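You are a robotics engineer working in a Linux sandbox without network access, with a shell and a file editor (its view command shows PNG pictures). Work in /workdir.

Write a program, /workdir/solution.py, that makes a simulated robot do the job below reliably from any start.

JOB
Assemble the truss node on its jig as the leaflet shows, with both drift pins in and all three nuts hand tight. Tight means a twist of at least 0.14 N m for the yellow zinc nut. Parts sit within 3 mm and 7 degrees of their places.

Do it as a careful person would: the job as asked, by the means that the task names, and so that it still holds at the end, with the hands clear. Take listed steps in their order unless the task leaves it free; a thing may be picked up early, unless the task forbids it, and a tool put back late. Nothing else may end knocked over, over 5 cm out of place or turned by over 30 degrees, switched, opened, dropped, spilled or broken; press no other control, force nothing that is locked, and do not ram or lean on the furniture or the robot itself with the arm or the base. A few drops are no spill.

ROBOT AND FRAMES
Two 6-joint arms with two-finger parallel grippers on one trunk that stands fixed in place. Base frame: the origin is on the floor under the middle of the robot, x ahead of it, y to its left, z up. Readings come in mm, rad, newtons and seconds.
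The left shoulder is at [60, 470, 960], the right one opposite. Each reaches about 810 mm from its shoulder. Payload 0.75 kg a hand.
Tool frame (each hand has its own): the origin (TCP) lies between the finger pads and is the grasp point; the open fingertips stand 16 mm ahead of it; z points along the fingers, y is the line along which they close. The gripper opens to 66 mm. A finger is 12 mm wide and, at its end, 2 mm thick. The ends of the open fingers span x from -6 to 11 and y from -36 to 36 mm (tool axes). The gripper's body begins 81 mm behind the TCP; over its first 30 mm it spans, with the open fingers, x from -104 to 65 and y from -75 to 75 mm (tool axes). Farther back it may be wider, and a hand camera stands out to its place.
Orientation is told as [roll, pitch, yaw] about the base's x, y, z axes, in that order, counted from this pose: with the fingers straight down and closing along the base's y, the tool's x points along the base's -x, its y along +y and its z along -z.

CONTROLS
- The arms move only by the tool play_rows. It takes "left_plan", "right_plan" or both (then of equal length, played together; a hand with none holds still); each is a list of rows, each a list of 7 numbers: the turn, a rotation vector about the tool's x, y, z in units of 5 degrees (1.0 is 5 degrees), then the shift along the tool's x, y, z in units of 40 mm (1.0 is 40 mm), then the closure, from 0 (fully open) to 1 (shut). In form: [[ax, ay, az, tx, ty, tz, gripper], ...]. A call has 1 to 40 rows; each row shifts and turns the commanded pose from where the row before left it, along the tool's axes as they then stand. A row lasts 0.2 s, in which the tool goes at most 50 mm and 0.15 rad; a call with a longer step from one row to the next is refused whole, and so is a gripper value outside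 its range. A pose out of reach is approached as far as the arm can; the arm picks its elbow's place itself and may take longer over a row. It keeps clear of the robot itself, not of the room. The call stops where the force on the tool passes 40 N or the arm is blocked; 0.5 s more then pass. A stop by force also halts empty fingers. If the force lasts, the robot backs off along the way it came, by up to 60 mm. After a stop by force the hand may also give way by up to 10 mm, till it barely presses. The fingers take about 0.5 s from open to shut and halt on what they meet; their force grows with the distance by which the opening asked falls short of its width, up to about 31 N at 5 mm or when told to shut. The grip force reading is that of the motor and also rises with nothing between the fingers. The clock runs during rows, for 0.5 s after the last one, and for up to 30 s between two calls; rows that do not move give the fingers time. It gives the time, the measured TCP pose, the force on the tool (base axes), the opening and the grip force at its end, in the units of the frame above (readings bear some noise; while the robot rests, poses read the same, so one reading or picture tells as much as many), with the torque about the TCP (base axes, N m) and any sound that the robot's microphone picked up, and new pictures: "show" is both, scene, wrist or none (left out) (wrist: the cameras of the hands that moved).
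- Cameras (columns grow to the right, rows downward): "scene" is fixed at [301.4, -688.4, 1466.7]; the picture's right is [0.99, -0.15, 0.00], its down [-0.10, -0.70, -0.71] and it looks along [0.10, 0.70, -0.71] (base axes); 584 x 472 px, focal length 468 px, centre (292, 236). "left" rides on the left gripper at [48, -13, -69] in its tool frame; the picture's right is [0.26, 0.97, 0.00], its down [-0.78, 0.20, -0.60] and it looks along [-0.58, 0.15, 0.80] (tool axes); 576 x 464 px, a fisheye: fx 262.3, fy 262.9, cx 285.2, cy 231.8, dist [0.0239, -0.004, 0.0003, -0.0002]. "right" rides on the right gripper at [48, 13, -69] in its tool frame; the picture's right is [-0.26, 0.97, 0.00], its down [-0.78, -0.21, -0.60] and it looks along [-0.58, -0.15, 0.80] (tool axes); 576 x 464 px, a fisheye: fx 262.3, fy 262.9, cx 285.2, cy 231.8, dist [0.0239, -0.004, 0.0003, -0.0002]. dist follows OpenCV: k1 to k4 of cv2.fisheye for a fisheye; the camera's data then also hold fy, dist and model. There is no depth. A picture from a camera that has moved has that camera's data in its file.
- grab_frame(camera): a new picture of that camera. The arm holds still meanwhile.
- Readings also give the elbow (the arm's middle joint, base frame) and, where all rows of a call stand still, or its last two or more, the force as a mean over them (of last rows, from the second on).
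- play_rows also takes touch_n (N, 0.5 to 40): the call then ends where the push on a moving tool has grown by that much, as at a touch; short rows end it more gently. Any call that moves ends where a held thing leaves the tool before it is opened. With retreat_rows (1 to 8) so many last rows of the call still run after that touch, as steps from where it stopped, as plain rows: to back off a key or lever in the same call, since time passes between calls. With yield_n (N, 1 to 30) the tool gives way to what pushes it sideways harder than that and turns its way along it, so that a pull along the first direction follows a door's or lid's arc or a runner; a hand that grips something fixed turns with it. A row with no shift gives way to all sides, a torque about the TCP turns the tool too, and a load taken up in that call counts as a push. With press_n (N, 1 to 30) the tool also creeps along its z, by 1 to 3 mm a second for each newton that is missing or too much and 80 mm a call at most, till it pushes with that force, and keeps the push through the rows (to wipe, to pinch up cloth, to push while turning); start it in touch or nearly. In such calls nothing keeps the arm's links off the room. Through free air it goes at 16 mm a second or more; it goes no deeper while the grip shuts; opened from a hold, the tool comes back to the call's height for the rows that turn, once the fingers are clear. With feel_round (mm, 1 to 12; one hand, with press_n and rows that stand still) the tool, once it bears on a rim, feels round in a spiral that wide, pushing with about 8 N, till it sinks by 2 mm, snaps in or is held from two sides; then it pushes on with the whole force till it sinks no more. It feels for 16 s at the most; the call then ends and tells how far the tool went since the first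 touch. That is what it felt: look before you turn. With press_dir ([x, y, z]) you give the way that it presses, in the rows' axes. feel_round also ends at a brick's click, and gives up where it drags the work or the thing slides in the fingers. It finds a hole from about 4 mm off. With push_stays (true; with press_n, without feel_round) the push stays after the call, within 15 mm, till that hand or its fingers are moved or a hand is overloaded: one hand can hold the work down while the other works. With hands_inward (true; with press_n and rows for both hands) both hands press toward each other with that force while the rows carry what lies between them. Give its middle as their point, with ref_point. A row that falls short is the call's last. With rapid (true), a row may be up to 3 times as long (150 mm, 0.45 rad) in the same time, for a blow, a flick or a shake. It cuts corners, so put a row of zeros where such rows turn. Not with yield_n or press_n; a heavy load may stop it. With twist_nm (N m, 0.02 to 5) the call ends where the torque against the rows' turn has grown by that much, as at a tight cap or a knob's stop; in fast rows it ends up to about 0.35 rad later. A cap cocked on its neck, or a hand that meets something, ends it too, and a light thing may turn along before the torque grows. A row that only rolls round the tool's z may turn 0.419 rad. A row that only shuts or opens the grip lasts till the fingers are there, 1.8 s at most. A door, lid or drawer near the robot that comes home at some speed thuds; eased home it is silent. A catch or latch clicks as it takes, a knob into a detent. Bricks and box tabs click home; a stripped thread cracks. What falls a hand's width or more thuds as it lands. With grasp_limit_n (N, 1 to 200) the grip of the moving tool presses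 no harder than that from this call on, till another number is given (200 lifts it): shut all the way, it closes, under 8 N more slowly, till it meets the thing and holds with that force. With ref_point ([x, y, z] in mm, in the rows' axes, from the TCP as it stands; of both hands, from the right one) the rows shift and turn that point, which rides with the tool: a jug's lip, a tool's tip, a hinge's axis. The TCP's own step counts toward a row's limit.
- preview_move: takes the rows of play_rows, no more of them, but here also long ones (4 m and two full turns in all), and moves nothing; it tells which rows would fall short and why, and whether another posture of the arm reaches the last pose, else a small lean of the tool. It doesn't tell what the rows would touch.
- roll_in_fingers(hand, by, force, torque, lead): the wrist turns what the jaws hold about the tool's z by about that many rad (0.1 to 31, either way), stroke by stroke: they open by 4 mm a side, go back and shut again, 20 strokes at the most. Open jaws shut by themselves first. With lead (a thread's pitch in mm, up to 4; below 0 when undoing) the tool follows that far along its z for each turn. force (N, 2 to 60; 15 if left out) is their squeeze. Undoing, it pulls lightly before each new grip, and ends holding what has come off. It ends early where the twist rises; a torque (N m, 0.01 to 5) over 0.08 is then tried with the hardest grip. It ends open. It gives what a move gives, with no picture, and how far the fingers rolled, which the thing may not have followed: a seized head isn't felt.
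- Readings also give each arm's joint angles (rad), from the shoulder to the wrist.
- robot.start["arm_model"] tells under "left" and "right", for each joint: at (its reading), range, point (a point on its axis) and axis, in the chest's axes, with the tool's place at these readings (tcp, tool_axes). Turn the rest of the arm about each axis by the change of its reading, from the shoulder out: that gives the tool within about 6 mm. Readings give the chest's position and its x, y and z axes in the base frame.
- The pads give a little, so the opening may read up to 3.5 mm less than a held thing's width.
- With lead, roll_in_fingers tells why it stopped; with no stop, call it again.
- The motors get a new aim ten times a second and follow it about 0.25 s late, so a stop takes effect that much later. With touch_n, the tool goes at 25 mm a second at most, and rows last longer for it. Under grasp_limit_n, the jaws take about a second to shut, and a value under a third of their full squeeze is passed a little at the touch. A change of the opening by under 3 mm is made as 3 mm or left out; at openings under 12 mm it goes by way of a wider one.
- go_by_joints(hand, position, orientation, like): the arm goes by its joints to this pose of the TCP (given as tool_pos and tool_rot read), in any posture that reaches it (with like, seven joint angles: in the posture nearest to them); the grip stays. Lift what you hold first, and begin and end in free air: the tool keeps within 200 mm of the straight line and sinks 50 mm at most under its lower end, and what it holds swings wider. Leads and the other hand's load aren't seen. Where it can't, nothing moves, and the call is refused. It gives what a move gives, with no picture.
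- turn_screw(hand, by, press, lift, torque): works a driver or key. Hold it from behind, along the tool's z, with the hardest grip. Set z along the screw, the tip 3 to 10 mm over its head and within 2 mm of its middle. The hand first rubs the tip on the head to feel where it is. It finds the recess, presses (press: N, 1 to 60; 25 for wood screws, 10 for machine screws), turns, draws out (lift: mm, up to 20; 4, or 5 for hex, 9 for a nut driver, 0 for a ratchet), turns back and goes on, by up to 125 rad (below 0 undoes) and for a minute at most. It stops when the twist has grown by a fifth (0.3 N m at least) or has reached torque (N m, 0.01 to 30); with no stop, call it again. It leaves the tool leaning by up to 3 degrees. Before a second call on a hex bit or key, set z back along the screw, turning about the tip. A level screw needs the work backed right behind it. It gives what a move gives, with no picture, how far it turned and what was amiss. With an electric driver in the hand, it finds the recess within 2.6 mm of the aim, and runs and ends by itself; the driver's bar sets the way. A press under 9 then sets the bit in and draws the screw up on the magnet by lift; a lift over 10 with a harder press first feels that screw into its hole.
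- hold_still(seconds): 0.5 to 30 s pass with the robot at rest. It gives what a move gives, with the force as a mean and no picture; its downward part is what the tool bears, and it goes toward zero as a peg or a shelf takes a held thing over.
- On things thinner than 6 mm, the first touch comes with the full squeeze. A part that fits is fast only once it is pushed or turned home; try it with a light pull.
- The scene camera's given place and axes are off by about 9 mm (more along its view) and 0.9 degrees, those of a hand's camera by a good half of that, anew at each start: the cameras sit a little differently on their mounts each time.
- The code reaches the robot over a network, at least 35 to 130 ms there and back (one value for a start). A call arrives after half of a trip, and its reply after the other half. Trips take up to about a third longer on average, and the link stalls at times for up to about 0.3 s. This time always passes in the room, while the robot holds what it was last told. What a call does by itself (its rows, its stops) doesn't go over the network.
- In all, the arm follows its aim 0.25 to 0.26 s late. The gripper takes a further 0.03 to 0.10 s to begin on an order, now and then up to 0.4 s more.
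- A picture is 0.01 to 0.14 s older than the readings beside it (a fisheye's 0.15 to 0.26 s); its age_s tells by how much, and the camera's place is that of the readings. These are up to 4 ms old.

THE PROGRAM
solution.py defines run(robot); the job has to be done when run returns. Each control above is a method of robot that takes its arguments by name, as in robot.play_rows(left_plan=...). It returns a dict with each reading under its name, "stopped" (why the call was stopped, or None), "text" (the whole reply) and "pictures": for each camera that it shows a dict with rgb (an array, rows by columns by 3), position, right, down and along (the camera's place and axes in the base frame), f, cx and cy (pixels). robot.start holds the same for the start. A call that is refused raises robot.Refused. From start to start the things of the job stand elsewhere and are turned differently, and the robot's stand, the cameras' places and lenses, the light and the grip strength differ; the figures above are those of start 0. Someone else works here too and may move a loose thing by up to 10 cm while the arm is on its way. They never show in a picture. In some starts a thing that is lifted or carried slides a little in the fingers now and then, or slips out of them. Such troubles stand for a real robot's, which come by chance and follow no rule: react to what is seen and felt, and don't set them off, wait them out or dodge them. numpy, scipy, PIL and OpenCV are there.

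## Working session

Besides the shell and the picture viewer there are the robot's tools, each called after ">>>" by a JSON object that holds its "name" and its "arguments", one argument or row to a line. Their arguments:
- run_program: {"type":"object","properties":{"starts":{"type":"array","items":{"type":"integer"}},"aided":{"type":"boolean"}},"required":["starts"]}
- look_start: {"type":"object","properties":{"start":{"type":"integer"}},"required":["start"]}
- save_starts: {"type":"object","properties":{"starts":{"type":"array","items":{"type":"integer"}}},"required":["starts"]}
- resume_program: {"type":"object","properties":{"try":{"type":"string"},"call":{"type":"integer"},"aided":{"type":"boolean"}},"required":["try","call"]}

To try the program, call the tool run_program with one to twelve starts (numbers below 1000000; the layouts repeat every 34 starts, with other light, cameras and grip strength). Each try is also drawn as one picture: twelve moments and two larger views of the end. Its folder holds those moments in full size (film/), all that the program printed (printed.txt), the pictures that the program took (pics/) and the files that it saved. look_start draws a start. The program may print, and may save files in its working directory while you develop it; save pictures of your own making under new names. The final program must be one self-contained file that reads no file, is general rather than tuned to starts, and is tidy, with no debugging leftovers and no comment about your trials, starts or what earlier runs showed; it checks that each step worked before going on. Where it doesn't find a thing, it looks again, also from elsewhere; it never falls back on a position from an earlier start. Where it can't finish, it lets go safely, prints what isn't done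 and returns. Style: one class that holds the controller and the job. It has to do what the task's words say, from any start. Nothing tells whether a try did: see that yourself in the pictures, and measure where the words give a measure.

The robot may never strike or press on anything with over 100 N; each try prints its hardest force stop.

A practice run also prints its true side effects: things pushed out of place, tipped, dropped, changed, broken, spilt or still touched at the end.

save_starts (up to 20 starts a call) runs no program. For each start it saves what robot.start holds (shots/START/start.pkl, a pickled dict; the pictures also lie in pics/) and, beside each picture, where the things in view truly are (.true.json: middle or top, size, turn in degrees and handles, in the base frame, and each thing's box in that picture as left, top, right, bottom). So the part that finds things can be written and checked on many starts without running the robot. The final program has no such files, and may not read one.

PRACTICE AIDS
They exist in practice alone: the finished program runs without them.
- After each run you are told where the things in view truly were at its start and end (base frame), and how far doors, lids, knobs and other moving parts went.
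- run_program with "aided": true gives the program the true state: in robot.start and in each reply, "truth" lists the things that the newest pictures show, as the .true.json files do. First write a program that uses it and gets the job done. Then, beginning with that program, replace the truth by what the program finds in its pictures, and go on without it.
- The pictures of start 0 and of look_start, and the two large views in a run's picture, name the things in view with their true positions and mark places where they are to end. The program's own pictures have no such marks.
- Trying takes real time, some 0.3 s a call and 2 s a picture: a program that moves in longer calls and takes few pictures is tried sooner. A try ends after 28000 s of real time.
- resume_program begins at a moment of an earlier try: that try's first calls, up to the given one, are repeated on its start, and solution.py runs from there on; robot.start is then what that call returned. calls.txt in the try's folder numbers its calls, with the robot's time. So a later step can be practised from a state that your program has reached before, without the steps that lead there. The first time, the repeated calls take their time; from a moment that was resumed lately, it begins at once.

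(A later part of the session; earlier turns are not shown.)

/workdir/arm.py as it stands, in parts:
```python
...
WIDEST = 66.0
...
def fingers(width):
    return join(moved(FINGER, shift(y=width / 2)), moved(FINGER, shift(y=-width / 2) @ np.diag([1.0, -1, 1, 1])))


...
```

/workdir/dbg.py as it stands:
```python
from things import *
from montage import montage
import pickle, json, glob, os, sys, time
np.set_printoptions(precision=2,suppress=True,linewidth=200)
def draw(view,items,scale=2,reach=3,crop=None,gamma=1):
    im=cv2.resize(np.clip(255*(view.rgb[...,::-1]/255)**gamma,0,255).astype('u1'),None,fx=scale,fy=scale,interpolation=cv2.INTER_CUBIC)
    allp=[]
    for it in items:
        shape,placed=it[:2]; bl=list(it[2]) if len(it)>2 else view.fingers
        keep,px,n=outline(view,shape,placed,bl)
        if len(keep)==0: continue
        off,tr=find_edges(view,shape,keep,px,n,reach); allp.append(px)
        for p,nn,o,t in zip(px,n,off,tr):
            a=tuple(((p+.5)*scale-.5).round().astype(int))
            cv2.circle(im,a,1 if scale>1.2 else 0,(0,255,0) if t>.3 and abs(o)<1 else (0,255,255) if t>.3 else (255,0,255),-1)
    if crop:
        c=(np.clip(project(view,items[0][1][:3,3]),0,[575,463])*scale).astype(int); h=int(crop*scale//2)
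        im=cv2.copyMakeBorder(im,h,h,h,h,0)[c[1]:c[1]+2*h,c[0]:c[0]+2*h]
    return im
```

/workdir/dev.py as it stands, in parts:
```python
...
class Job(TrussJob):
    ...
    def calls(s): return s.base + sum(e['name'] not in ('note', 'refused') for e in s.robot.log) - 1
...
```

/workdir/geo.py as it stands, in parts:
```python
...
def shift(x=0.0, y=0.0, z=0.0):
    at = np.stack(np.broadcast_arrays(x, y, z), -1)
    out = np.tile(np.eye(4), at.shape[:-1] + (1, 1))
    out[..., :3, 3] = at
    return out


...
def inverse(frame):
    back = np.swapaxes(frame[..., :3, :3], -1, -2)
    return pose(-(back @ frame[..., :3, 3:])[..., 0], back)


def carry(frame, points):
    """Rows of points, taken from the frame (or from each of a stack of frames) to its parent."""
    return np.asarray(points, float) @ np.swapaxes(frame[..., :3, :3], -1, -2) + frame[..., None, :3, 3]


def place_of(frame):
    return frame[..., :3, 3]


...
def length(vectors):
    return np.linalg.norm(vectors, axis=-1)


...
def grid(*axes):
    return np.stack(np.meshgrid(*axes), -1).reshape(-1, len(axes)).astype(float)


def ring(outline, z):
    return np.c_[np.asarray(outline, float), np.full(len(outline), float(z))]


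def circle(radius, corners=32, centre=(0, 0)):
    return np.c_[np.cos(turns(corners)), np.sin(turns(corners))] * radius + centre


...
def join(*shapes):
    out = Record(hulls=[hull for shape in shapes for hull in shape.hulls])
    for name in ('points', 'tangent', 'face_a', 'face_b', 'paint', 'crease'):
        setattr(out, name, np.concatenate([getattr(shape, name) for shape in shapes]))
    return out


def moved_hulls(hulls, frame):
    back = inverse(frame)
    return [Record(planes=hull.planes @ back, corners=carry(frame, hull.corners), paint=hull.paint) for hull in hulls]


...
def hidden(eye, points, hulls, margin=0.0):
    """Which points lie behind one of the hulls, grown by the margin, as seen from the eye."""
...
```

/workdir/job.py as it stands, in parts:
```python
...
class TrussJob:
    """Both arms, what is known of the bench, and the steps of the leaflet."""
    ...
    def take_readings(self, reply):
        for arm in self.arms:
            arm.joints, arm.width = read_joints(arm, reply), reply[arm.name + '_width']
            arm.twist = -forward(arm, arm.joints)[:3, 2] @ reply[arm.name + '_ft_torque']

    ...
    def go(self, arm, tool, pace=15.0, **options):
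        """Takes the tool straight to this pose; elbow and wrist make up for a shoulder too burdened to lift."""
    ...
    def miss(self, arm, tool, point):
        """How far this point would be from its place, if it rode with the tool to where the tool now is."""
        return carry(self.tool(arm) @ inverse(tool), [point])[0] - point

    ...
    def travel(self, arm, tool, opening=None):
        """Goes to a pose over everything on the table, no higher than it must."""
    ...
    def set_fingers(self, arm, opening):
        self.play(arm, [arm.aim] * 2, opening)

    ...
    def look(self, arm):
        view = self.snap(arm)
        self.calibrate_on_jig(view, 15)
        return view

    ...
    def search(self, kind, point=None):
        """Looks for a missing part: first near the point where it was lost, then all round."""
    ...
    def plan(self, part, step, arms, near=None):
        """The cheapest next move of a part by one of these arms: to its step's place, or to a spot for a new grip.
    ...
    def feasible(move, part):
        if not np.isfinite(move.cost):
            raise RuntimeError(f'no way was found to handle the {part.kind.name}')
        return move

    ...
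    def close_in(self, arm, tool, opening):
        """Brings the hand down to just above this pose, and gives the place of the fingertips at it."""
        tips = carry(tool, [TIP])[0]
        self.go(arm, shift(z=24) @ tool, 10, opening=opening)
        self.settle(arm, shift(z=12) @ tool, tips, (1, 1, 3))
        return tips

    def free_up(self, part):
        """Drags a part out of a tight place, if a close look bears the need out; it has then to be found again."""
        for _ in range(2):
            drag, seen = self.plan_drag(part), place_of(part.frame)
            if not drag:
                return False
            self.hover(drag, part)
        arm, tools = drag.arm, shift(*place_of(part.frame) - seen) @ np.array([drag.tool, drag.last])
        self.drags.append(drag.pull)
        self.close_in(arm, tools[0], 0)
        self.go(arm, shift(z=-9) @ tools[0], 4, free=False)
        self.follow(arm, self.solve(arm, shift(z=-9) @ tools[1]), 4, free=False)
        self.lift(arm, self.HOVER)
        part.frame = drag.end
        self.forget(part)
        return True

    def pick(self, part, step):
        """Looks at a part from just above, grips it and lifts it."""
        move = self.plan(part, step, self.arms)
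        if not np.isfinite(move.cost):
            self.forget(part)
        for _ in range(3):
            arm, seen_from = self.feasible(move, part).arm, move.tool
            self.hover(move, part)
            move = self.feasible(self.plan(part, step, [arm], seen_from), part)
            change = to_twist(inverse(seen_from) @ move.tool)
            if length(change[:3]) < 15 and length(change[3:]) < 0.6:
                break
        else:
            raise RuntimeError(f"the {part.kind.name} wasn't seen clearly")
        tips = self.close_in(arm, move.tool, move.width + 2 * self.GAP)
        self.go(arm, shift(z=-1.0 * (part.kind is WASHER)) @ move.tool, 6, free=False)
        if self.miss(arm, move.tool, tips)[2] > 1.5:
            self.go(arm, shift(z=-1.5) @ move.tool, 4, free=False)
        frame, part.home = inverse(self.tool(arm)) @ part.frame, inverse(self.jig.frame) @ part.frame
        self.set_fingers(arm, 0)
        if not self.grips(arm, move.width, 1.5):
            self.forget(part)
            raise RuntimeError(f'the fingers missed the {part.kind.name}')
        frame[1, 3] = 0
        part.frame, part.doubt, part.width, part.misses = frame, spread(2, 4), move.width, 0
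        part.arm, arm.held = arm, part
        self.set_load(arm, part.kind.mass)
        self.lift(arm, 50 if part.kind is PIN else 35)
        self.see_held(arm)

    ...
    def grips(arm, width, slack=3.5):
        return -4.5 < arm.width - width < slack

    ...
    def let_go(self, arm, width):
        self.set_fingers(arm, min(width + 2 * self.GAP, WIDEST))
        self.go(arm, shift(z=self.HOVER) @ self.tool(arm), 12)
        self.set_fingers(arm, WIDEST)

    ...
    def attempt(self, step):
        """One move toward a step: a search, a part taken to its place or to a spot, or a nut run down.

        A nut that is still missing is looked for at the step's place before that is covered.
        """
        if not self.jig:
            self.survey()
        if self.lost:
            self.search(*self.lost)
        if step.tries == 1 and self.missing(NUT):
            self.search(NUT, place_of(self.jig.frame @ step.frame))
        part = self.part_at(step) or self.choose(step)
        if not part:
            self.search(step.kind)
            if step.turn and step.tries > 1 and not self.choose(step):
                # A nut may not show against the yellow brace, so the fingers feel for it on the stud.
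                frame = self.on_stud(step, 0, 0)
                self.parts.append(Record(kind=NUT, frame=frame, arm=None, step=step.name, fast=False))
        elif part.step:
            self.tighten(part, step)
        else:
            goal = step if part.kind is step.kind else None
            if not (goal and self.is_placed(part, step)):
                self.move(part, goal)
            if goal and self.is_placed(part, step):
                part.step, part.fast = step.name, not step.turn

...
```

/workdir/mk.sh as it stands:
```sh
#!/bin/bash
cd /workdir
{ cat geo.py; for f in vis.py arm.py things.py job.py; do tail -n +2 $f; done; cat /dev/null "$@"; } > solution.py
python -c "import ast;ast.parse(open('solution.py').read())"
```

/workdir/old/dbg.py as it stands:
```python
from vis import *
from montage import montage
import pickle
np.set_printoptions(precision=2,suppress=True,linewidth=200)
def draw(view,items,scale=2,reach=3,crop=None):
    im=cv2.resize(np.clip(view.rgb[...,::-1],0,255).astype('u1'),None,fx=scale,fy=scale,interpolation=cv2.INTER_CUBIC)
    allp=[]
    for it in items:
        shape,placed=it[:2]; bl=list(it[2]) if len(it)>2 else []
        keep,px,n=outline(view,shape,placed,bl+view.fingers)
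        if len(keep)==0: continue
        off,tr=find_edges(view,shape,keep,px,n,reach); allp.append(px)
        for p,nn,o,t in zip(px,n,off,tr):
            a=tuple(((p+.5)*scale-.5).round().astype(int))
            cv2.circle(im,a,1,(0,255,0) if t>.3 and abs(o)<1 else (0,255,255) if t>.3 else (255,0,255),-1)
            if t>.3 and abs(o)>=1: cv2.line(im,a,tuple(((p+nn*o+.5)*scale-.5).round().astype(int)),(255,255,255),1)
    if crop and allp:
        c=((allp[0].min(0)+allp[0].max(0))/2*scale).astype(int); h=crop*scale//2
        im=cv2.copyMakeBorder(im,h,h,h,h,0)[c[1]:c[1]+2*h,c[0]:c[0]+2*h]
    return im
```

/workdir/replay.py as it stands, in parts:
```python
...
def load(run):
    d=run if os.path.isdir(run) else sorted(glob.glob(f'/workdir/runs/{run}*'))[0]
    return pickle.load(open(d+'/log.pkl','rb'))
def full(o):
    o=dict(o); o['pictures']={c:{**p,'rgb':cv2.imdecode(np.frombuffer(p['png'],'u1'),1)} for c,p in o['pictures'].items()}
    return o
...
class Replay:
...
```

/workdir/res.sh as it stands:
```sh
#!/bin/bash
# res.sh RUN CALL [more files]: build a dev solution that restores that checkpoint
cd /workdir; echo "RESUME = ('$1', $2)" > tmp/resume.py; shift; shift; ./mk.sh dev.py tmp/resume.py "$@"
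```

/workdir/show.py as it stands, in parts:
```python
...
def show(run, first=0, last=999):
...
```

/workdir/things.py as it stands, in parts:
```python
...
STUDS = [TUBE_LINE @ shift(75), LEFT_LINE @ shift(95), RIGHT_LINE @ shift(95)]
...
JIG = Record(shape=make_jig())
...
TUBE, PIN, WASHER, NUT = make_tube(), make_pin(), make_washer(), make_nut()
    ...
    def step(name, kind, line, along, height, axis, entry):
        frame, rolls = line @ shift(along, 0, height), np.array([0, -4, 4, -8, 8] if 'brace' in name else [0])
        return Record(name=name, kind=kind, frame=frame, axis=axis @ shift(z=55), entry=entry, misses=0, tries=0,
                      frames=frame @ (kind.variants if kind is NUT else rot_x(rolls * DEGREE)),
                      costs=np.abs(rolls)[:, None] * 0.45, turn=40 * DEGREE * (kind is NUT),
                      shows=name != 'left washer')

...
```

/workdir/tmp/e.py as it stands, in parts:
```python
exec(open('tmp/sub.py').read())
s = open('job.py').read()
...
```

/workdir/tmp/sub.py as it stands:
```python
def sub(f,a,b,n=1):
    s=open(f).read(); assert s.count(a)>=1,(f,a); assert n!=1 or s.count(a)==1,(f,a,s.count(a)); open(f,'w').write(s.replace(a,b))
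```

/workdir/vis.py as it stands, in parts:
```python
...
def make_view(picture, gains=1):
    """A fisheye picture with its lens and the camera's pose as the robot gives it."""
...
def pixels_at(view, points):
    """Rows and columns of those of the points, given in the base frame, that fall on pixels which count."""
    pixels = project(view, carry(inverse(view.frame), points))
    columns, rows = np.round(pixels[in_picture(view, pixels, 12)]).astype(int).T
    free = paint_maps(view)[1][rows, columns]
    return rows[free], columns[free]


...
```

```bash
cd /workdir && python show.py 039_start179 0 999 -q | grep -n "==" | head -20; python show.py 039_start179 0 999 -q | awk '/== left washer/{f=1} f' | cut -c1-190 | head -70
```

```text
1:== tube strut call 0 index 0
19:== long brace call 65 index 65
36:== short brace call 96 index 96
53:== left drift pin call 129 index 129
65:== left drift pin call 149 index 149
84:== right drift pin call 178 index 178
101:== middle washer call 203 index 203
121:== left washer call 232 index 232
133:== left washer call 252 index 252
149:== left washer call 279 index 279
172:== left washer call 335 index 335
187:== right washer call 361 index 361
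198:== right washer call 387 index 387
203:== right washer call 390 index 390
209:== right washer call 396 index 396
228:== right washer call 440 index 440
233:== right washer call 443 index 443
251:== right washer call 481 index 481
259:== right washer call 490 index 490
267:== right washer call 501 index 501
== left washer call 232 index 232
   plan washer held False right cost 6.46 -> None [  0.  -70.   53.5] toolz [ 0.  0. -1.] took 9.2
   plan washer held False right cost 6.20 -> None [  0.  -70.   53.5] toolz [ 0.  0. -1.] took 9.2
   plan washer held False right cost 6.20 -> None [  0.  -70.   53.5] toolz [ 0.  0. -1.] took 9.4
   jig v235 share 0.73 n 116 change [-0.64 -1.97 -1.12] [ 0.17 -0.24  0.25]
   inspect washer v235 share 0.80 n 56 change [ 0.95 -0.05  2.02] at [ 465.01 -293.87  759.23] onjig [ 106.05 -371.72   19.35] yaw 39.2 lean 0.0
   plan washer held False right cost 6.24 -> None [ -0.  -70.   53.5] toolz [ 0.  0. -1.] took 5.6
   jig v243 share 0.89 n 8 change [0. 0. 0.] [0. 0. 0.]
   held washer v243 share 0.20 n 13 change [-0.12  0.07 -1.04] [ 0.35 -0.7  -0.02] w 26.6
   plan washer held True right cost 5.55 -> None [ -0.  -70.   53.5] toolz [-0.  0.  1.] took 2.9
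   jig v246 share 0.70 n 213 change [1.01 0.8  2.05] [ 0.1   0.32 -0.09]
   held washer v246 share 0.71 n 44 change [ 0.07 -0.02 -0.07] [-0.02 -0.02 -0.02] w 26.6
== left washer call 252 index 252
   plan washer held False right cost 6.69 -> None [   0.  -130.    53.5] toolz [ 0.  0. -1.] took 8.7
   plan washer held False left cost 2.69 -> left washer [67.18 67.18 45.5 ] toolz [-0.04  0.08 -1.  ] took 0.2
   plan washer held False left cost 2.69 -> left washer [67.18 67.18 45.5 ] toolz [-0.04  0.08 -1.  ] took 0.2
   jig v257 share 0.70 n 231 change [-0.24 -0.89 -0.97] [ 0.08 -0.14 -0.09]
   inspect washer v257 share 0.76 n 53 change [-0.04 -0.79 -0.55] at [359.73   7.33 792.94] onjig [ -0.04 -70.79  52.95] yaw 44.8 lean 0.0
   plan washer held False left cost 3.62 -> left washer [67.18 67.18 45.5 ] toolz [-0.04  0.08 -1.  ] took 0.5
   jig v263 share 0.70 n 220 change [-0.01  0.02 -0.04] [-0.03 -0.01 -0.02]
   held washer v263 share 0.77 n 44 change [ 0.26 -0.04  0.01] [-0.04 -0.07 -0.05] w 25.0
   plan washer held True left cost 0.18 -> left washer [67.18 67.18 45.5 ] toolz [ 0. -0.  1.] took 0.0
   jig v266 share 0.71 n 142 change [0.28 0.44 0.14] [-0.04  0.06  0.02]
   held washer v266 share 0.75 n 42 change [0.22 0.05 0.07] [ 0.13 -0.64  0.01] w 25.0
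   jig v268 share 0.68 n 127 change [ 0.01 -0.09  0.13] [-0.    0.    0.02]
   held washer v268 share 0.14 n 8 change [ 0.13  0.03 -0.16] [-0.02 -0.23  0.  ] w 25.0
270 play_rows go/follow/follow/play 5 t 489.5 left [432.0, 144.9, 817.6] w 0.0 F [1.0, -0.6, 2.9] stopped in row 1 (left hand): the held thing left the tool; the commanded pose is now the me
   mishap {}
== left washer call 279 index 279
   jig v282 share 0.56 n 323 change [-0.02  0.35 -0.4 ] [-0.02 -0.04 -0.05]
   jig v285 share 0.62 n 246 change [ 0.03  0.43 -0.46] [-0.02 -0.05 -0.01]
   parts [('long brace', [473.0, 192.0, 781.0], np.float32(0.71)), ('short brace', [461.0, -25.0, 781.0], np.float32(0.92)), ('washer', [436.0, 78.0, 786.0], np.float32(0.75)), ('washer', [4
   jig v288 share 0.74 n 425 change [ 0.11 -0.27  0.01] [0.05 0.02 0.02]
   jig v291 share 0.65 n 288 change [ 0.17 -0.27  0.6 ] [-0.03  0.08  0.01]
   jig v294 share 0.53 n 82 change [-0.23  0.53  0.09] [-0.06 -0.03 -0.01]
   jig v297 share 0.67 n 141 change [-0.35  0.42 -0.16] [-0.12 -0.08  0.06]
   parts [('long brace', [473.0, 192.0, 781.0], np.float32(0.71)), ('short brace', [461.0, -25.0, 781.0], np.float32(0.92)), ('washer', [436.0, 78.0, 786.0], np.float32(0.75)), ('washer', [4
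   jig v302 share 0.75 n 262 change [-0.35  0.29 -0.78] [-0.07 -0.13 -0.04]
   jig v305 share 0.68 n 184 change [-0.02  0.7  -0.94] [-0.1  -0.1  -0.09]
   jig v308 share 1.00 n 8 change [0. 0. 0.] [0. 0. 0.]
   jig v311 share 0.71 n 42 change [-1.39 -0.33 -1.05] [-0.09 -0.26  0.27]
   parts [('long brace', [473.0, 192.0, 781.0], np.float32(0.71)), ('short brace', [461.0, -25.0, 781.0], np.float32(0.92)), ('washer', [436.0, 78.0, 786.0], np.float32(0.75)), ('washer', [4
   plan washer held False right cost 6.71 -> None [  0.  -70.   53.5] toolz [ 0.  0. -1.] took 10.1
   jig v314 share 0.58 n 190 change [0.73 0.17 1.65] [-0.15  0.18 -0.11]
   inspect washer v314 share 0.80 n 57 change [-0.56  3.79  4.91] at [ 466.06 -235.62  758.61] onjig [ 106.84 -313.46   18.72] yaw -153.1 lean 0.0
   plan washer held False right cost 6.47 -> None [  0.  -70.   53.5] toolz [ 0.  0. -1.] took 6.5
   jig v326 share 0.67 n 108 change [0.06 0.04 0.06] [ 0.    0.02 -0.05]
   held washer v326 share 0.76 n 45 change [-0.02 -0.06 -0.7 ] [-0.02 -0.46 -0.12] w 25.3
   plan washer held True right cost 5.75 -> None [  0.  -70.   53.5] toolz [0. 0. 1.] took 2.5
   jig v329 share 0.73 n 214 change [1.02 1.16 1.  ] [ 0.06  0.27 -0.02]
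   held washer v329 share 0.71 n 43 change [0.04 0.06 0.41] [ 0.02  0.63 -0.2 ] w 25.3
== left washer call 335 index 335
   plan washer held False left cost 2.94 -> left washer [67.18 67.18 45.5 ] toolz [-0.04  0.08 -1.  ] took 0.2
   jig v340 share 0.69 n 230 change [-0.15 -1.68  0.11] [ 0.17 -0.04 -0.04]
   inspect washer v340 share 0.74 n 43 change [-0.66 -0.31 -0.25] at [359.29   7.85 793.24] onjig [ -0.66 -70.31  53.25] yaw -164.8 lean 0.0
   plan washer held False left cost 3.28 -> left washer [67.18 67.18 45.5 ] toolz [-0.04  0.08 -1.  ] took 0.2
   jig v346 share 0.69 n 217 change [ 0.01 -0.1   0.08] [0.01 0.   0.02]
   held washer v346 share 0.74 n 45 change [0.07 0.01 0.02] [ 0.35 -0.44  0.02] w 26.6
   plan washer held True left cost 0.20 -> left washer [67.18 67.18 45.5 ] toolz [-0. -0.  1.] took 0.0
   jig v349 share 0.66 n 123 change [-0.23  0.31  0.51] [-0.07  0.03  0.  ]
   held washer v349 share 0.15 n 10 change [ 0.04  0.02 -0.  ] [0.04 0.28 0.  ] w 26.6
   jig v351 share 0.67 n 111 change [-0.04 -0.01 -0.06] [-0.   -0.02  0.03]
   held washer v351 share 0.20 n 12 change [-0.03  0.08 -0.02] [0.12 0.06 0.02] w 26.6
   jig v356 share 0.62 n 90 change [ 0.22 -0.18  0.02] [0.01 0.02 0.04]
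   held washer v356 share 0.28 n 10 change [ 0.41  0.07 -0.06] [-0.01 -1.48  0.01] w 26.6
   enter {'ok': True, 'misses': 0}
== right washer call 361 index 361
   jig v364 share 0.71 n 404 change [-0.08  0.45 -0.47] [-0.01 -0.02 -0.06]
   jig v367 share 0.64 n 286 change [ 0.12  0.14 -0.23] [-0.02  0.01 -0.03]
   jig v370 share 0.54 n 91 change [-0.28  0.57  0.31] [-0.09 -0.02 -0.01]Traceback (most recent call last):
  File "/workdir/show.py", line 24, in <module>
    a=[x for x in sys.argv[1:] if x[0]!='-']; show(a[0],*map(int,a[1:]))
                                              ~~~~^^^^^^^^^^^^^^^^^^^^^^
  File "/workdir/show.py", line 15, in show
    elif w=='parts': print('   parts', [(k,f[:3,3].round().tolist(),round(s,2)) for k,f,s in e['parts']])
                     ~~~~~^^^^^^^^^^^^^^^^^^^^^^^^^^^^^^^^^^^^^^^^^^^^^^^^^^^^^^^^^^^^^^^^^^^^^^^^^^^^^^^
BrokenPipeError: [Errno 32] Broken pipe
```

```bash
cd /workdir && cat views.py; python - <<'E'
from replay import *
log=load('039_start179'); calls=[e for e in log if e['name']!='note']
ims=[]
for i in (266,268,282,285,349,351):
    o=full(calls[i]['o']); p=next(iter(o['pictures'].values())); ims.append(p['rgb'][60:400,120:460])
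im=np.vstack([np.hstack(ims[:3]),np.hstack(ims[3:])])
cv2.imwrite('tmp/o.png',cv2.resize(im,None,fx=1.4,fy=1.4,interpolation=cv2.INTER_CUBIC)[...,::-1])
E
```

```text
"""views.py RUN idx...: draws the notes' fits on these views -> tmp/o.png"""
from replay import *
KN={k.name:k for k in KINDS}
def views(run, idx, scale=1.0, crop=None, cols=2):
    log=load(run); calls=[e for e in log if e['name']!='note']; ims=[]
    for i in idx:
        o=full(calls[i]['o']); cam=list(o['pictures'])[0]; v=make_view(o['pictures'][cam]); items=[]
        for e in log:
            if e['name']=='note' and e.get('view')==i:
                if e['what']=='jig' and not crop: items.append((JIG.shape,inverse(e['frame'])@e['jig'] if 0 else e['placed']))
                elif 'kind' in e: items.insert(0,(KN[e['kind']].shape,e['placed']))
        im=draw(v,items,scale,crop=crop if items else None,gamma=0.8); cv2.putText(im,str(i),(5,20),0,0.7,(255,255,255),2); ims.append(im)
    h=max(i.shape[0] for i in ims); w=max(i.shape[1] for i in ims)
    ims=[cv2.copyMakeBorder(i,0,h-i.shape[0],0,w-i.shape[1],0) for i in ims]
    while len(ims)%cols and len(ims)>cols: ims.append(ims[0]*0)
    cv2.imwrite('tmp/o.png',np.vstack([np.hstack(ims[k:k+cols]) for k in range(0,len(ims),cols)]))
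if __name__=='__main__':
    opt=dict(a[1:].split('=') for a in sys.argv if a[0]=='-'); a=[x for x in sys.argv[1:] if x[0]!='-']
    views(a[0],[int(x) for x in a[1:]],float(opt.get('s',1)),int(opt.get('crop',0)) or None,int(opt.get('c',2)))
```

View /workdir/tmp/o.png

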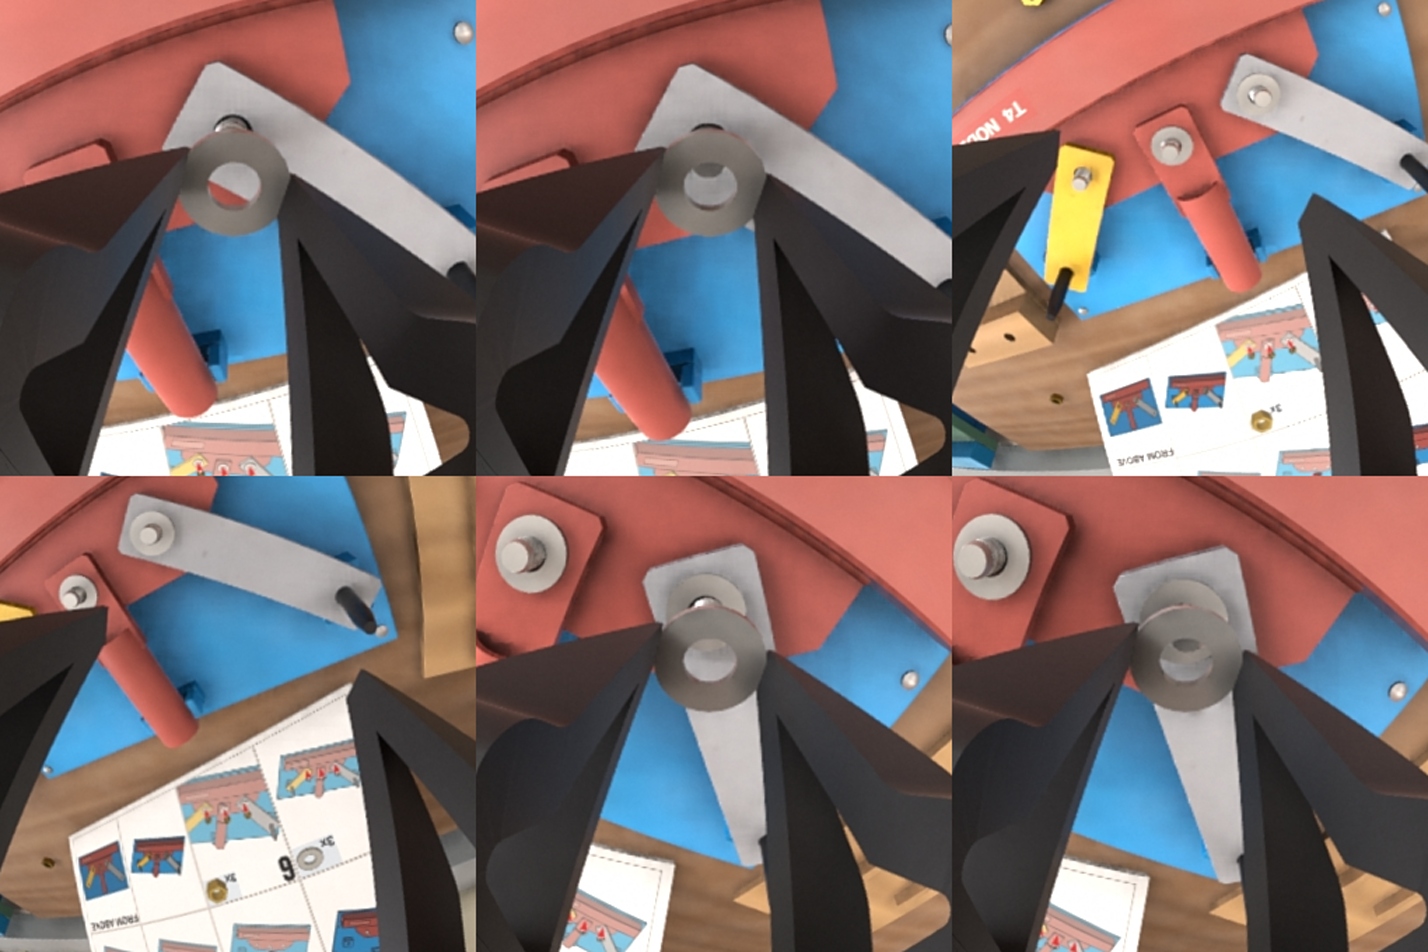

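```bash
cd /workdir && cat replay.py | head -30; cat > tmp/w1.py <<'E'
from replay import *
import glob,os
out=[]
for d in sorted(glob.glob('runs/03[1369]_*')+glob.glob('runs/037*')):
    run=os.path.basename(d)
    try: log=load(run)
    except Exception: continue
    calls=[e for e in log if e['name']!='note']; label=None; vals={0:[],1:[]}
    for e in log:
        if e['name']!='note': continue
        if e['what']=='checkpoint': label=e['label']
        if e['what']=='jig' and label in('middle washer','right drift pin','right washer','middle nut'):
            i=e['view']; c=calls[i]; st=c['state'][e['arm']]
            if st['held']: continue
            cam=e['frame']; at=e['jig']@STUDS[1]@shift(z=47)
            dist=length(place_of(cam)-place_of(at))
            if dist>260: continue
            o=full(c['o']); v=make_view(o['pictures'][e['arm']]); v.frame=cam
            v.fingers=moved_hulls(fingers(o[e['arm']+'_width']).hulls,inverse(e['camera']))
            def col(pts):
                pts=carry(at,pts); pts=pts[~hidden(place_of(cam),pts,moved_hulls(JIG.shape.hulls,e['jig']),0.5)]
                if not len(pts): return np.zeros((0,3))
                return v.rgb[pixels_at(v,pts)]
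            a=col(ring(np.vstack([circle(9,16),circle(11.5,16)]),0)); b=col(ring(grid(np.arange(20,45,4),np.arange(-12,13,6)),-3))
            if len(a)<8 or len(b)<8: continue
            w=lambda x: np.median(np.log(x[:,0]+4)-np.log(x[:,2]+4))
            w2=lambda x: np.median(np.log(x[:,1]+4)-np.log(x[:,2]+4))
            vals[int(label in('right washer','middle nut'))].append((w(a)-w(b),w2(a)-w2(b),np.median(b)))
    f=lambda l:' '.join('%d/%d'%(x[0]*1000,x[1]*1000) for x in l[:6])
    print(run[4:],'no',f(vals[0]),'| yes',f(vals[1]),'| br %d'%np.max([x[2] for x in vals[0]+vals[1]] or 0),flush=True)
E
timeout 550 python tmp/w1.py
```

```text
from dbg import *
from job import *
def load(run):
    d=run if os.path.isdir(run) else sorted(glob.glob(f'/workdir/runs/{run}*'))[0]
    return pickle.load(open(d+'/log.pkl','rb'))
def full(o):
    o=dict(o); o['pictures']={c:{**p,'rgb':cv2.imdecode(np.frombuffer(p['png'],'u1'),1)} for c,p in o['pictures'].items()}
    return o
class End(BaseException): pass
class Replay:
    class Refused(Exception): pass
    def __init__(s,log,stop=None):
        s.calls=[e for e in log if e['name']!='note']; s.start=full(s.calls[0]['o']); s.i=0; s.stop=stop or len(s.calls)
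    def note(s,*a,**k): pass
    def __getattr__(s,name):
        def call(**k):
            s.i+=1
            if s.i>=s.stop: raise End('end of log')
            e=s.calls[s.i]
            if e['name']!=name: raise End(f'diverged at {s.i}: {name} vs {e["name"]}')
            return full(e['o'])
        return call
NAMES={'tube strut':'tube strut','long brace':'long flat brace','short brace':'short flat brace','drift pin':'drift pin','washer':'large washer','nut':'yellow zinc nut'}
def truth(start):
    out={}
    for f in glob.glob(f'/workdir/shots/{start%34}/pics/*.true.json'):
        for t in json.load(open(f))['things']: out[(t['name'],tuple(t['centre']))]=t
    return list(out.values())Traceback (most recent call last):
  File "/workdir/tmp/w1.py", line 19, in <module>
    v.fingers=moved_hulls(fingers(o[e['arm']+'_width']).hulls,inverse(e['camera']))
                                  ~^^^^^^^^^^^^^^^^^^^
KeyError: 'right_width'
```

```bash
cd /workdir && sed -i "s/fingers(o\[e\['arm'\]+'_width'\])/fingers(66)/" tmp/w1.py && timeout 570 python tmp/w1.py | cut -c1-150
```

```text
start40 no -2/-4 | yes 243/55 73/44 | br 142
start42 no 3/0 | yes 87/44 -26/-41 33/28 | br 152
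start44 no 12/9 | yes 65/46 0/4 | br 175
start48 no 0/2 -1/1 -5/0 | yes 86/56 56/37 49/32 | br 143
start51 no 6/7 | yes 79/48 41/29 76/45 | br 178
start53 no 9/7 | yes 97/42 -6/-7 37/32 | br 159
start64 no -4/-1 | yes 96/47 18/27 | br 168
start67 no -3/2 | yes 79/47 | br 187
start94 no  | yes  | br 0
start95 no 0/0 | yes 75/32 45/14 11/13 | br 160
start97 no  | yes  | br 0
start99 no  | yes 55/43 89/60 72/45 87/50 | br 197
start129 no 10/1 | yes 76/45 96/48 -35/-43 14/14 | br 163
start131 no  | yes  | br 0
start132 no 0/1 | yes 91/47 26/20 | br 144
start35 no 14/10 | yes 82/58 | br 151
start36 no 4/5 | yes 84/49 | br 146
start37 no 11/4 | yes 71/32 -12/-20 28/24 | br 147
start38 no 6/0 | yes 56/34 12/12 64/44 | br 196
start39 no  | yes 33/17 -127/-22 16/13 | br 169
start43 no 6/5 | yes 63/38 34/20 42/31 | br 161
start46 no 3/2 | yes 74/36 61/29 14/3 70/25 | br 138
start47 no 10/9 -9/-6 | yes 79/34 -8/-29 43/29 | br 141
start50 no 4/1 | yes 47/17 -12/-5 | br 151
start101 no -3/1 | yes 38/12 0/-11 62/48 | br 163
start128 no 8/3 | yes  | br 122
start130 no  | yes 42/25 -75/-11 80/61 | br 163
start133 no  | yes 103/48 112/57 | br 128
start165 no  | yes  | br 0
start52 no 3/3 | yes 78/48 67/47 47/39 15/15 | br 163
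start55 no 2/0 | yes 84/49 50/37 32/22 | br 150
start56 no 7/6 | yes 88/49 91/50 | br 167
start57 no 5/2 | yes 49/32 44/20 12/-25 42/30 | br 186
start58 no 11/10 | yes 8/-4 58/36 | br 142
start59 no 12/7 | yes 79/55 82/51 83/37 83/52 | br 158
start66 no  | yes 57/35 33/29 | br 165
start197 no 13/8 17/2 -3/-1 | yes 52/31 20/-18 70/47 | br 169
start198 no  | yes 95/57 40/46 | br 138
start199 no 14/8 | yes 68/24 -64/-49 36/26 | br 189
start201 no 18/14 | yes 85/56 46/35 86/50 | br 222
start233 no 10/9 | yes 89/59 70/44 27/21 25/19 | br 159
start235 no 5/7 | yes 72/56 83/61 65/43 113/54 | br 162
start170 no  | yes 32/14 33/22 37/19 | br 182
start171 no 0/-1 | yes 70/46 98/50 | br 141
start172 no 4/2 0/0 | yes 68/32 107/51 | br 177
start173 no 7/5 | yes 72/38 81/41 6/-25 35/29 | br 188
start174 no 2/3 -1/0 | yes 46/30 34/23 23/18 59/38 | br 185
start175 no  | yes 61/31 9/-5 23/5 | br 152
start176 no  | yes 83/41 81/44 | br 163
start177 no  | yes 73/41 -155/3 32/24 | br 155
start178 no 16/12 | yes 72/34 25/-25 21/24 | br 142
start179 no 6/5 | yes 60/39 62/40 56/37 81/49 61/39 95/36 | br 219
start180 no  | yes 71/43 54/38 | br 172
start181 no 0/2 | yes 56/34 29/23 36/29 | br 195
```

```bash
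cd /workdir && cat > tmp/t1.py <<'E'
from replay import *
run=sys.argv[1]; which=int(sys.argv[2])
log=load(run); idx=[i for i,e in enumerate(log) if e.get('what')=='proof'][which]
seg=[e for e in log[idx-28:idx+8] if e['name']=='play_rows' or e.get('what')=='proof']
j=TrussJob(Replay(log))
for e in seg:
    if e['name']=='note': print('proof',e['twist']); continue
    h='left' if 'left_plan' in e['k'] else 'right'; a=j.arms[h=='right']; j.take_readings(e['o'])
    print('/'.join(e['stack'][-6:-2]),h,'spin %.3f aim %.3f twist %.2f w %.1f z %.1f'%(a.joints[5],e['state'][h]['aim'][5],a.twist,a.width,e['o'][h+'_tool_pos'][2]),(e['o']['stopped'] or '')[:60])
E
python tmp/t1.py 039_start170 0; echo; python tmp/t1.py 039_start170 1;  echo; python tmp/t1.py 037_start235 0
```

```text
<lambda>/attempt/attempt/tighten right spin 1.040 aim 1.044 twist 0.00 w 32.9 z 808.1 
attempt/tighten/swing/follow right spin -1.249 aim 1.044 twist -0.01 w 32.9 z 805.0 
<lambda>/attempt/attempt/tighten right spin -1.250 aim -1.253 twist -0.01 w 18.0 z 805.0 
attempt/tighten/swing/follow right spin 1.036 aim -1.253 twist 0.02 w 18.0 z 807.3 
<lambda>/attempt/attempt/tighten right spin 1.048 aim 1.044 twist -0.01 w 32.9 z 807.4 
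attempt/tighten/swing/follow right spin -1.250 aim 1.044 twist 0.03 w 32.9 z 804.2 
<lambda>/attempt/attempt/tighten right spin -1.250 aim -1.256 twist 0.00 w 18.0 z 804.5 
attempt/tighten/swing/follow right spin 0.955 aim -1.256 twist 0.27 w 20.1 z 806.9 
attempt/tighten/swing/follow right spin 1.014 aim 0.994 twist 0.22 w 20.1 z 807.0 
proof_twist/proof_twist/swing/follow right spin 1.035 aim 1.043 twist 0.23 w 20.5 z 807.0 
proof_twist/proof_twist/swing/follow right spin 1.089 aim 1.067 twist 0.18 w 20.5 z 807.1 
proof_twist/proof_twist/swing/follow right spin 1.163 aim 1.118 twist -0.03 w 0.0 z 808.5 stopped in row 4 (right hand): the held thing left the tool;
proof_twist/proof_twist/swing/follow right spin 1.217 aim 1.163 twist -0.01 w 0.0 z 809.8 
proof_twist/go/go/follow right spin 1.217 aim 1.219 twist 0.02 w 0.0 z 809.7 
proof 0.2
attempt/attempt/tighten/let_go right spin 1.217 aim 1.219 twist 0.01 w 29.1 z 809.7 
let_go/go/go/follow right spin 1.194 aim 1.219 twist -0.02 w 29.1 z 859.0 
attempt/attempt/tighten/let_go right spin 1.194 aim 1.193 twist 0.04 w 66.0 z 861.0 

settle/go/go/follow left spin 2.202 aim 2.202 twist -0.00 w 32.9 z 820.8 
settle/go/go/follow left spin 2.197 aim 2.196 twist -0.00 w 32.9 z 817.8 
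<lambda>/attempt/attempt/tighten left spin 2.198 aim 2.202 twist -0.01 w 18.0 z 808.0 
attempt/tighten/swing/follow left spin 2.080 aim 2.202 twist -0.09 w 18.0 z 807.9 stopped in row 5 (left hand): the torque grew by the amount 
proof_twist/proof_twist/swing/follow left spin 2.062 aim 2.080 twist 0.30 w 18.0 z 807.9 
proof_twist/proof_twist/swing/follow left spin 2.025 aim 2.030 twist 0.37 w 18.0 z 807.9 
proof_twist/proof_twist/swing/follow left spin 1.981 aim 1.980 twist 0.42 w 18.3 z 807.9 
proof_twist/proof_twist/swing/follow left spin 1.937 aim 1.930 twist 0.54 w 18.3 z 807.8 
proof_twist/go/go/follow left spin 1.945 aim 1.880 twist 0.20 w 18.3 z 807.9 
proof 0.48
attempt/attempt/tighten/let_go left spin 1.944 aim 1.934 twist 0.00 w 29.1 z 807.9 
let_go/go/go/follow left spin 1.939 aim 1.934 twist -0.01 w 29.1 z 854.7 
attempt/attempt/tighten/let_go left spin 1.939 aim 1.941 twist -0.01 w 66.0 z 855.6 

attempt/tighten/swing/follow left spin -1.185 aim 1.329 twist -0.03 w 18.2 z 817.0 
<lambda>/attempt/attempt/tighten left spin -1.185 aim -1.186 twist 0.03 w 33.0 z 817.0 
attempt/tighten/swing/follow left spin 1.320 aim -1.186 twist -0.01 w 33.0 z 807.3 
<lambda>/attempt/attempt/tighten left spin 1.325 aim 1.326 twist 0.02 w 18.2 z 807.9 
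attempt/tighten/swing/follow left spin -1.183 aim 1.326 twist -0.08 w 18.2 z 817.3 
<lambda>/attempt/attempt/tighten left spin -1.182 aim -1.185 twist -0.03 w 33.0 z 817.1 
attempt/tighten/swing/follow left spin 1.321 aim -1.186 twist 0.01 w 33.0 z 806.7 
<lambda>/attempt/attempt/tighten left spin 1.323 aim 1.326 twist -0.02 w 18.2 z 806.8 
attempt/tighten/swing/follow left spin -0.858 aim 1.326 twist 0.39 w 18.2 z 815.6 
attempt/tighten/swing/follow left spin -1.151 aim -0.910 twist 0.28 w 20.3 z 816.1 
proof_twist/proof_twist/swing/follow left spin -1.174 aim -1.186 twist 0.26 w 20.3 z 816.3 
proof_twist/proof_twist/swing/follow left spin -1.212 aim -1.201 twist 0.27 w 20.3 z 816.3 
proof_twist/proof_twist/swing/follow left spin -1.264 aim -1.246 twist 0.18 w 20.5 z 816.6 
proof_twist/proof_twist/swing/follow left spin -1.315 aim -1.291 twist 0.14 w 20.8 z 816.7 
proof_twist/go/go/follow left spin -1.314 aim -1.333 twist 0.01 w 20.8 z 816.7 
proof 0.27
attempt/attempt/tighten/let_go left spin -1.314 aim -1.318 twist 0.03 w 28.9 z 816.5 
let_go/go/go/follow left spin -1.279 aim -1.318 twist -0.03 w 28.9 z 867.9 
attempt/attempt/tighten/let_go left spin -1.274 aim -1.272 twist 0.02 w 65.8 z 877.7 
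```

```bash
cd /workdir && python - <<'E'
exec(open('tmp/sub.py').read())
sub('job.py', """        tips = self.close_in(arm, move.tool, move.width + 2 * self.GAP)
        self.go(arm, shift(z=-1.0 * (part.kind is WASHER)) @ move.tool, 6, free=False)
        if self.miss(arm, move.tool, tips)[2] > 1.5:
            self.go(arm, shift(z=-1.5) @ move.tool, 4, free=False)
        frame, part.home""", """        self.straddle(move, part)
        frame, part.home""")
sub('job.py', """    def free_up(self, part):""", """    def straddle(self, move, part):
        \"\"\"Brings the open fingers down on either side of a part.\"\"\"
        tips = self.close_in(move.arm, move.tool, move.width + 2 * self.GAP)
        self.go(move.arm, shift(z=-1.0 * (part.kind is WASHER)) @ move.tool, 6, free=False)
        if self.miss(move.arm, move.tool, tips)[2] > 1.5:
            self.go(move.arm, shift(z=-1.5) @ move.tool, 4, free=False)

    def feel_for(self, step):
        \"\"\"Feels whether a lost part has fallen into this step's place, where it wouldn't show.\"\"\"
        part = Record(kind=step.kind, frame=self.jig.frame @ step.frame, arm=None, step=step.name, fast=True)
        move = self.feasible(self.plan(part, step, self.arms), part)
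        self.travel(move.arm, shift(z=self.HOVER) @ move.tool, WIDEST)
        self.look(move.arm)
        self.straddle(move, part)
        self.set_fingers(move.arm, 0)
        if self.grips(move.arm, move.width, 1.5):
            self.parts, self.lost = self.parts + [part], None
        self.let_go(move.arm, move.width)

    def free_up(self, part):""")
sub('job.py', """        if self.lost:
            self.search(*self.lost)
""", """        if self.lost and self.lost[0] is step.kind and not step.shows:
            self.feel_for(step)
        if self.lost:
            self.search(*self.lost)
""")
E
./res.sh 039_start179 279
```

```text
(no output)
```

>>> {"name": "resume_program", "arguments": {
  "try": "039_start179",
  "call": 279
}}

```text
start 179: the program ran to its end; ended at 1270 s after 427 calls; force stops 0; side effects: none; picture: runs/040_start179/film.png
truly, at the start (base frame, mm): long flat brace middle [448.0, 425.0, 765.0], turned -100.0 degrees; short flat brace middle [532.0, 411.0, 765.0], turned -100.0 degrees; tube strut middle [678.0, 418.0, 763.0], turned -116.0 degrees; drift pin middle [552.0, -193.0, 792.0], turned -90.0 degrees; drift pin middle [552.0, -273.0, 792.0], turned -90.0 degrees; large washer middle [467.0, -175.0, 759.0], turned -90.0 degrees; large washer middle [467.0, -233.0, 759.0], turned -90.0 degrees; large washer middle [467.0, -291.0, 759.0], turned -90.0 degrees; yellow zinc nut middle [736.0, -290.0, 745.0], turned 19.0 degrees; yellow zinc nut middle [293.0, 41.0, 745.0], turned -156.0 degrees; yellow zinc nut middle [441.0, -369.0, 745.0], turned 8.0 degrees; fixings holder middle [469.0, -233.0, 760.0], turned -90.0 degrees; brace rest middle [532.0, 411.0, 750.0], turned -100.0 degrees
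truly, at the end (base frame, mm): long flat brace middle [473.0, 194.0, 780.0], turned -136.0 degrees; short flat brace middle [463.0, -23.0, 780.0], turned 136.0 degrees; tube strut middle [494.0, 80.0, 780.0], turned -90.0 degrees; drift pin middle [519.0, 239.0, 794.0], turned -166.0 degrees; drift pin middle [498.0, -58.0, 794.0], turned -66.0 degrees; large washer middle [436.0, 80.0, 785.0], turned -97.0 degrees; large washer middle [467.0, -233.0, 759.0], turned -90.0 degrees; large washer middle [428.0, 148.0, 785.0], turned -140.0 degrees; yellow zinc nut middle [736.0, -290.0, 745.0], turned 19.0 degrees; yellow zinc nut middle [293.0, 41.0, 745.0], turned -156.0 degrees; yellow zinc nut middle [441.0, -369.0, 745.0], turned 8.0 degrees; brace rest middle [532.0, 411.0, 750.0], turned -100.0 degrees; fixings holder middle [469.0, -233.0, 760.0], turned -90.0 degrees
the fingers missed the left washer
the fingers missed the left washer
the fingers missed the left washer
the fingers missed the left washer
the fingers missed the left washer
the fingers missed the left washer
the fingers missed the left washer
the fingers missed the left washer
the fingers missed the left washer
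the fingers missed the left washer
the fingers missed the left washer
the fingers missed the left washer
the fingers missed the left washer
the fingers missed the left washer
the fingers missed the left washer
the fingers missed the left washer
the fingers missed the left washer
the fingers missed the left washer
the fingers missed the left washer
the fingers missed the left washer
the fingers missed the left washer
the fingers missed the left washer
the fingers missed the left washer
the fingers missed the left washer
Not done: left washer, right washer, middle nut, left nut, right nut
```

```bash
cd /workdir && python - <<'E'
exec(open('tmp/sub.py').read())
sub('job.py', """        if self.grips(move.arm, move.width, 1.5):
            self.parts, self.lost = self.parts + [part], None
        self.let_go(move.arm, move.width)
""", """        felt = self.grips(move.arm, move.width, 1.5)
        if felt:
            self.parts, self.lost = self.parts + [part], None
        self.let_go(move.arm, move.width)
        return felt
""")
sub('job.py', """        if self.lost and self.lost[0] is step.kind and not step.shows:
            self.feel_for(step)
""", """        if self.lost and self.lost[0] is step.kind and not step.shows and self.feel_for(step):
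            return
""")
E
./res.sh 039_start179 279
```

```text
(no output)
```

>>> {"name": "resume_program", "arguments": {
  "try": "039_start179",
  "call": 279
}}

```text
start 179: the program ran to its end; ended at 1170 s after 271 calls; force stops 0; side effects: none; picture: runs/041_start179/film.png
truly, at the start (base frame, mm): long flat brace middle [448.0, 425.0, 765.0], turned -100.0 degrees; short flat brace middle [532.0, 411.0, 765.0], turned -100.0 degrees; tube strut middle [678.0, 418.0, 763.0], turned -116.0 degrees; drift pin middle [552.0, -193.0, 792.0], turned -90.0 degrees; drift pin middle [552.0, -273.0, 792.0], turned -90.0 degrees; large washer middle [467.0, -175.0, 759.0], turned -90.0 degrees; large washer middle [467.0, -233.0, 759.0], turned -90.0 degrees; large washer middle [467.0, -291.0, 759.0], turned -90.0 degrees; yellow zinc nut middle [736.0, -290.0, 745.0], turned 19.0 degrees; yellow zinc nut middle [293.0, 41.0, 745.0], turned -156.0 degrees; yellow zinc nut middle [441.0, -369.0, 745.0], turned 8.0 degrees; fixings holder middle [469.0, -233.0, 760.0], turned -90.0 degrees; brace rest middle [532.0, 411.0, 750.0], turned -100.0 degrees
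truly, at the end (base frame, mm): long flat brace middle [473.0, 194.0, 780.0], turned -136.0 degrees; short flat brace middle [463.0, -23.0, 780.0], turned 136.0 degrees; tube strut middle [494.0, 80.0, 780.0], turned -90.0 degrees; drift pin middle [519.0, 239.0, 794.0], turned -161.0 degrees; drift pin middle [498.0, -58.0, 794.0], turned -66.0 degrees; large washer middle [436.0, 80.0, 785.0], turned -98.0 degrees; large washer middle [428.0, 13.0, 785.0], turned 35.0 degrees; large washer middle [427.0, 148.0, 785.0], turned -53.0 degrees; yellow zinc nut middle [695.0, -307.0, 745.0], turned 15.0 degrees; yellow zinc nut middle [435.0, 80.0, 792.0], turned -168.0 degrees; yellow zinc nut middle [427.0, 147.0, 792.0], turned 96.0 degrees; fixings holder middle [469.0, -233.0, 760.0], turned -90.0 degrees; brace rest middle [532.0, 411.0, 750.0], turned -100.0 degrees; truss node leaflet middle [747.0, 35.0, 873.0], turned -80.0 degrees
twist 0.35
twist 0.41
dragged nut
ove()
  File "solution.py", line 1886, in <lambda>
    for move in (lambda: action(*arguments), self.recover, self.recover, self.recover):
                         ~~~~~~^^^^^^^^^^^^
  File "solution.py", line 2011, in attempt
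    s.checkpoint(step.name); return super().attempt(step)
                                    ~~~~~~~~~~~~~~~^^^^^^
  File "solution.py", line 1828, in attempt
    self.search(*self.lost)
    ~~~~~~~~~~~^^^^^^^^^^^^
  File "solution.py", line 1361, in search
    self.find_parts([self.place_view(view) for view in views], [kind])
    ~~~~~~~~~~~~~~~^^^^^^^^^^^^^^^^^^^^^^^^^^^^^^^^^^^^^^^^^^^^^^^^^^^
  File "solution.py", line 1997, in find_parts
    s.note('parts', parts=[(p.kind.name, p.frame, p.share) for p in s.parts], jig=s.jig.frame)
                                                  ^^^^^^^
AttributeError: 'types.SimpleNamespace' object has no attribute 'share'
```

```bash
cd /workdir && sed -i "s/p.frame, p.share) for p in s.parts/p.frame, getattr(p, 'share', 0)) for p in s.parts/" dev.py && ./mk.sh dev.py
```

```text
(no output)
```

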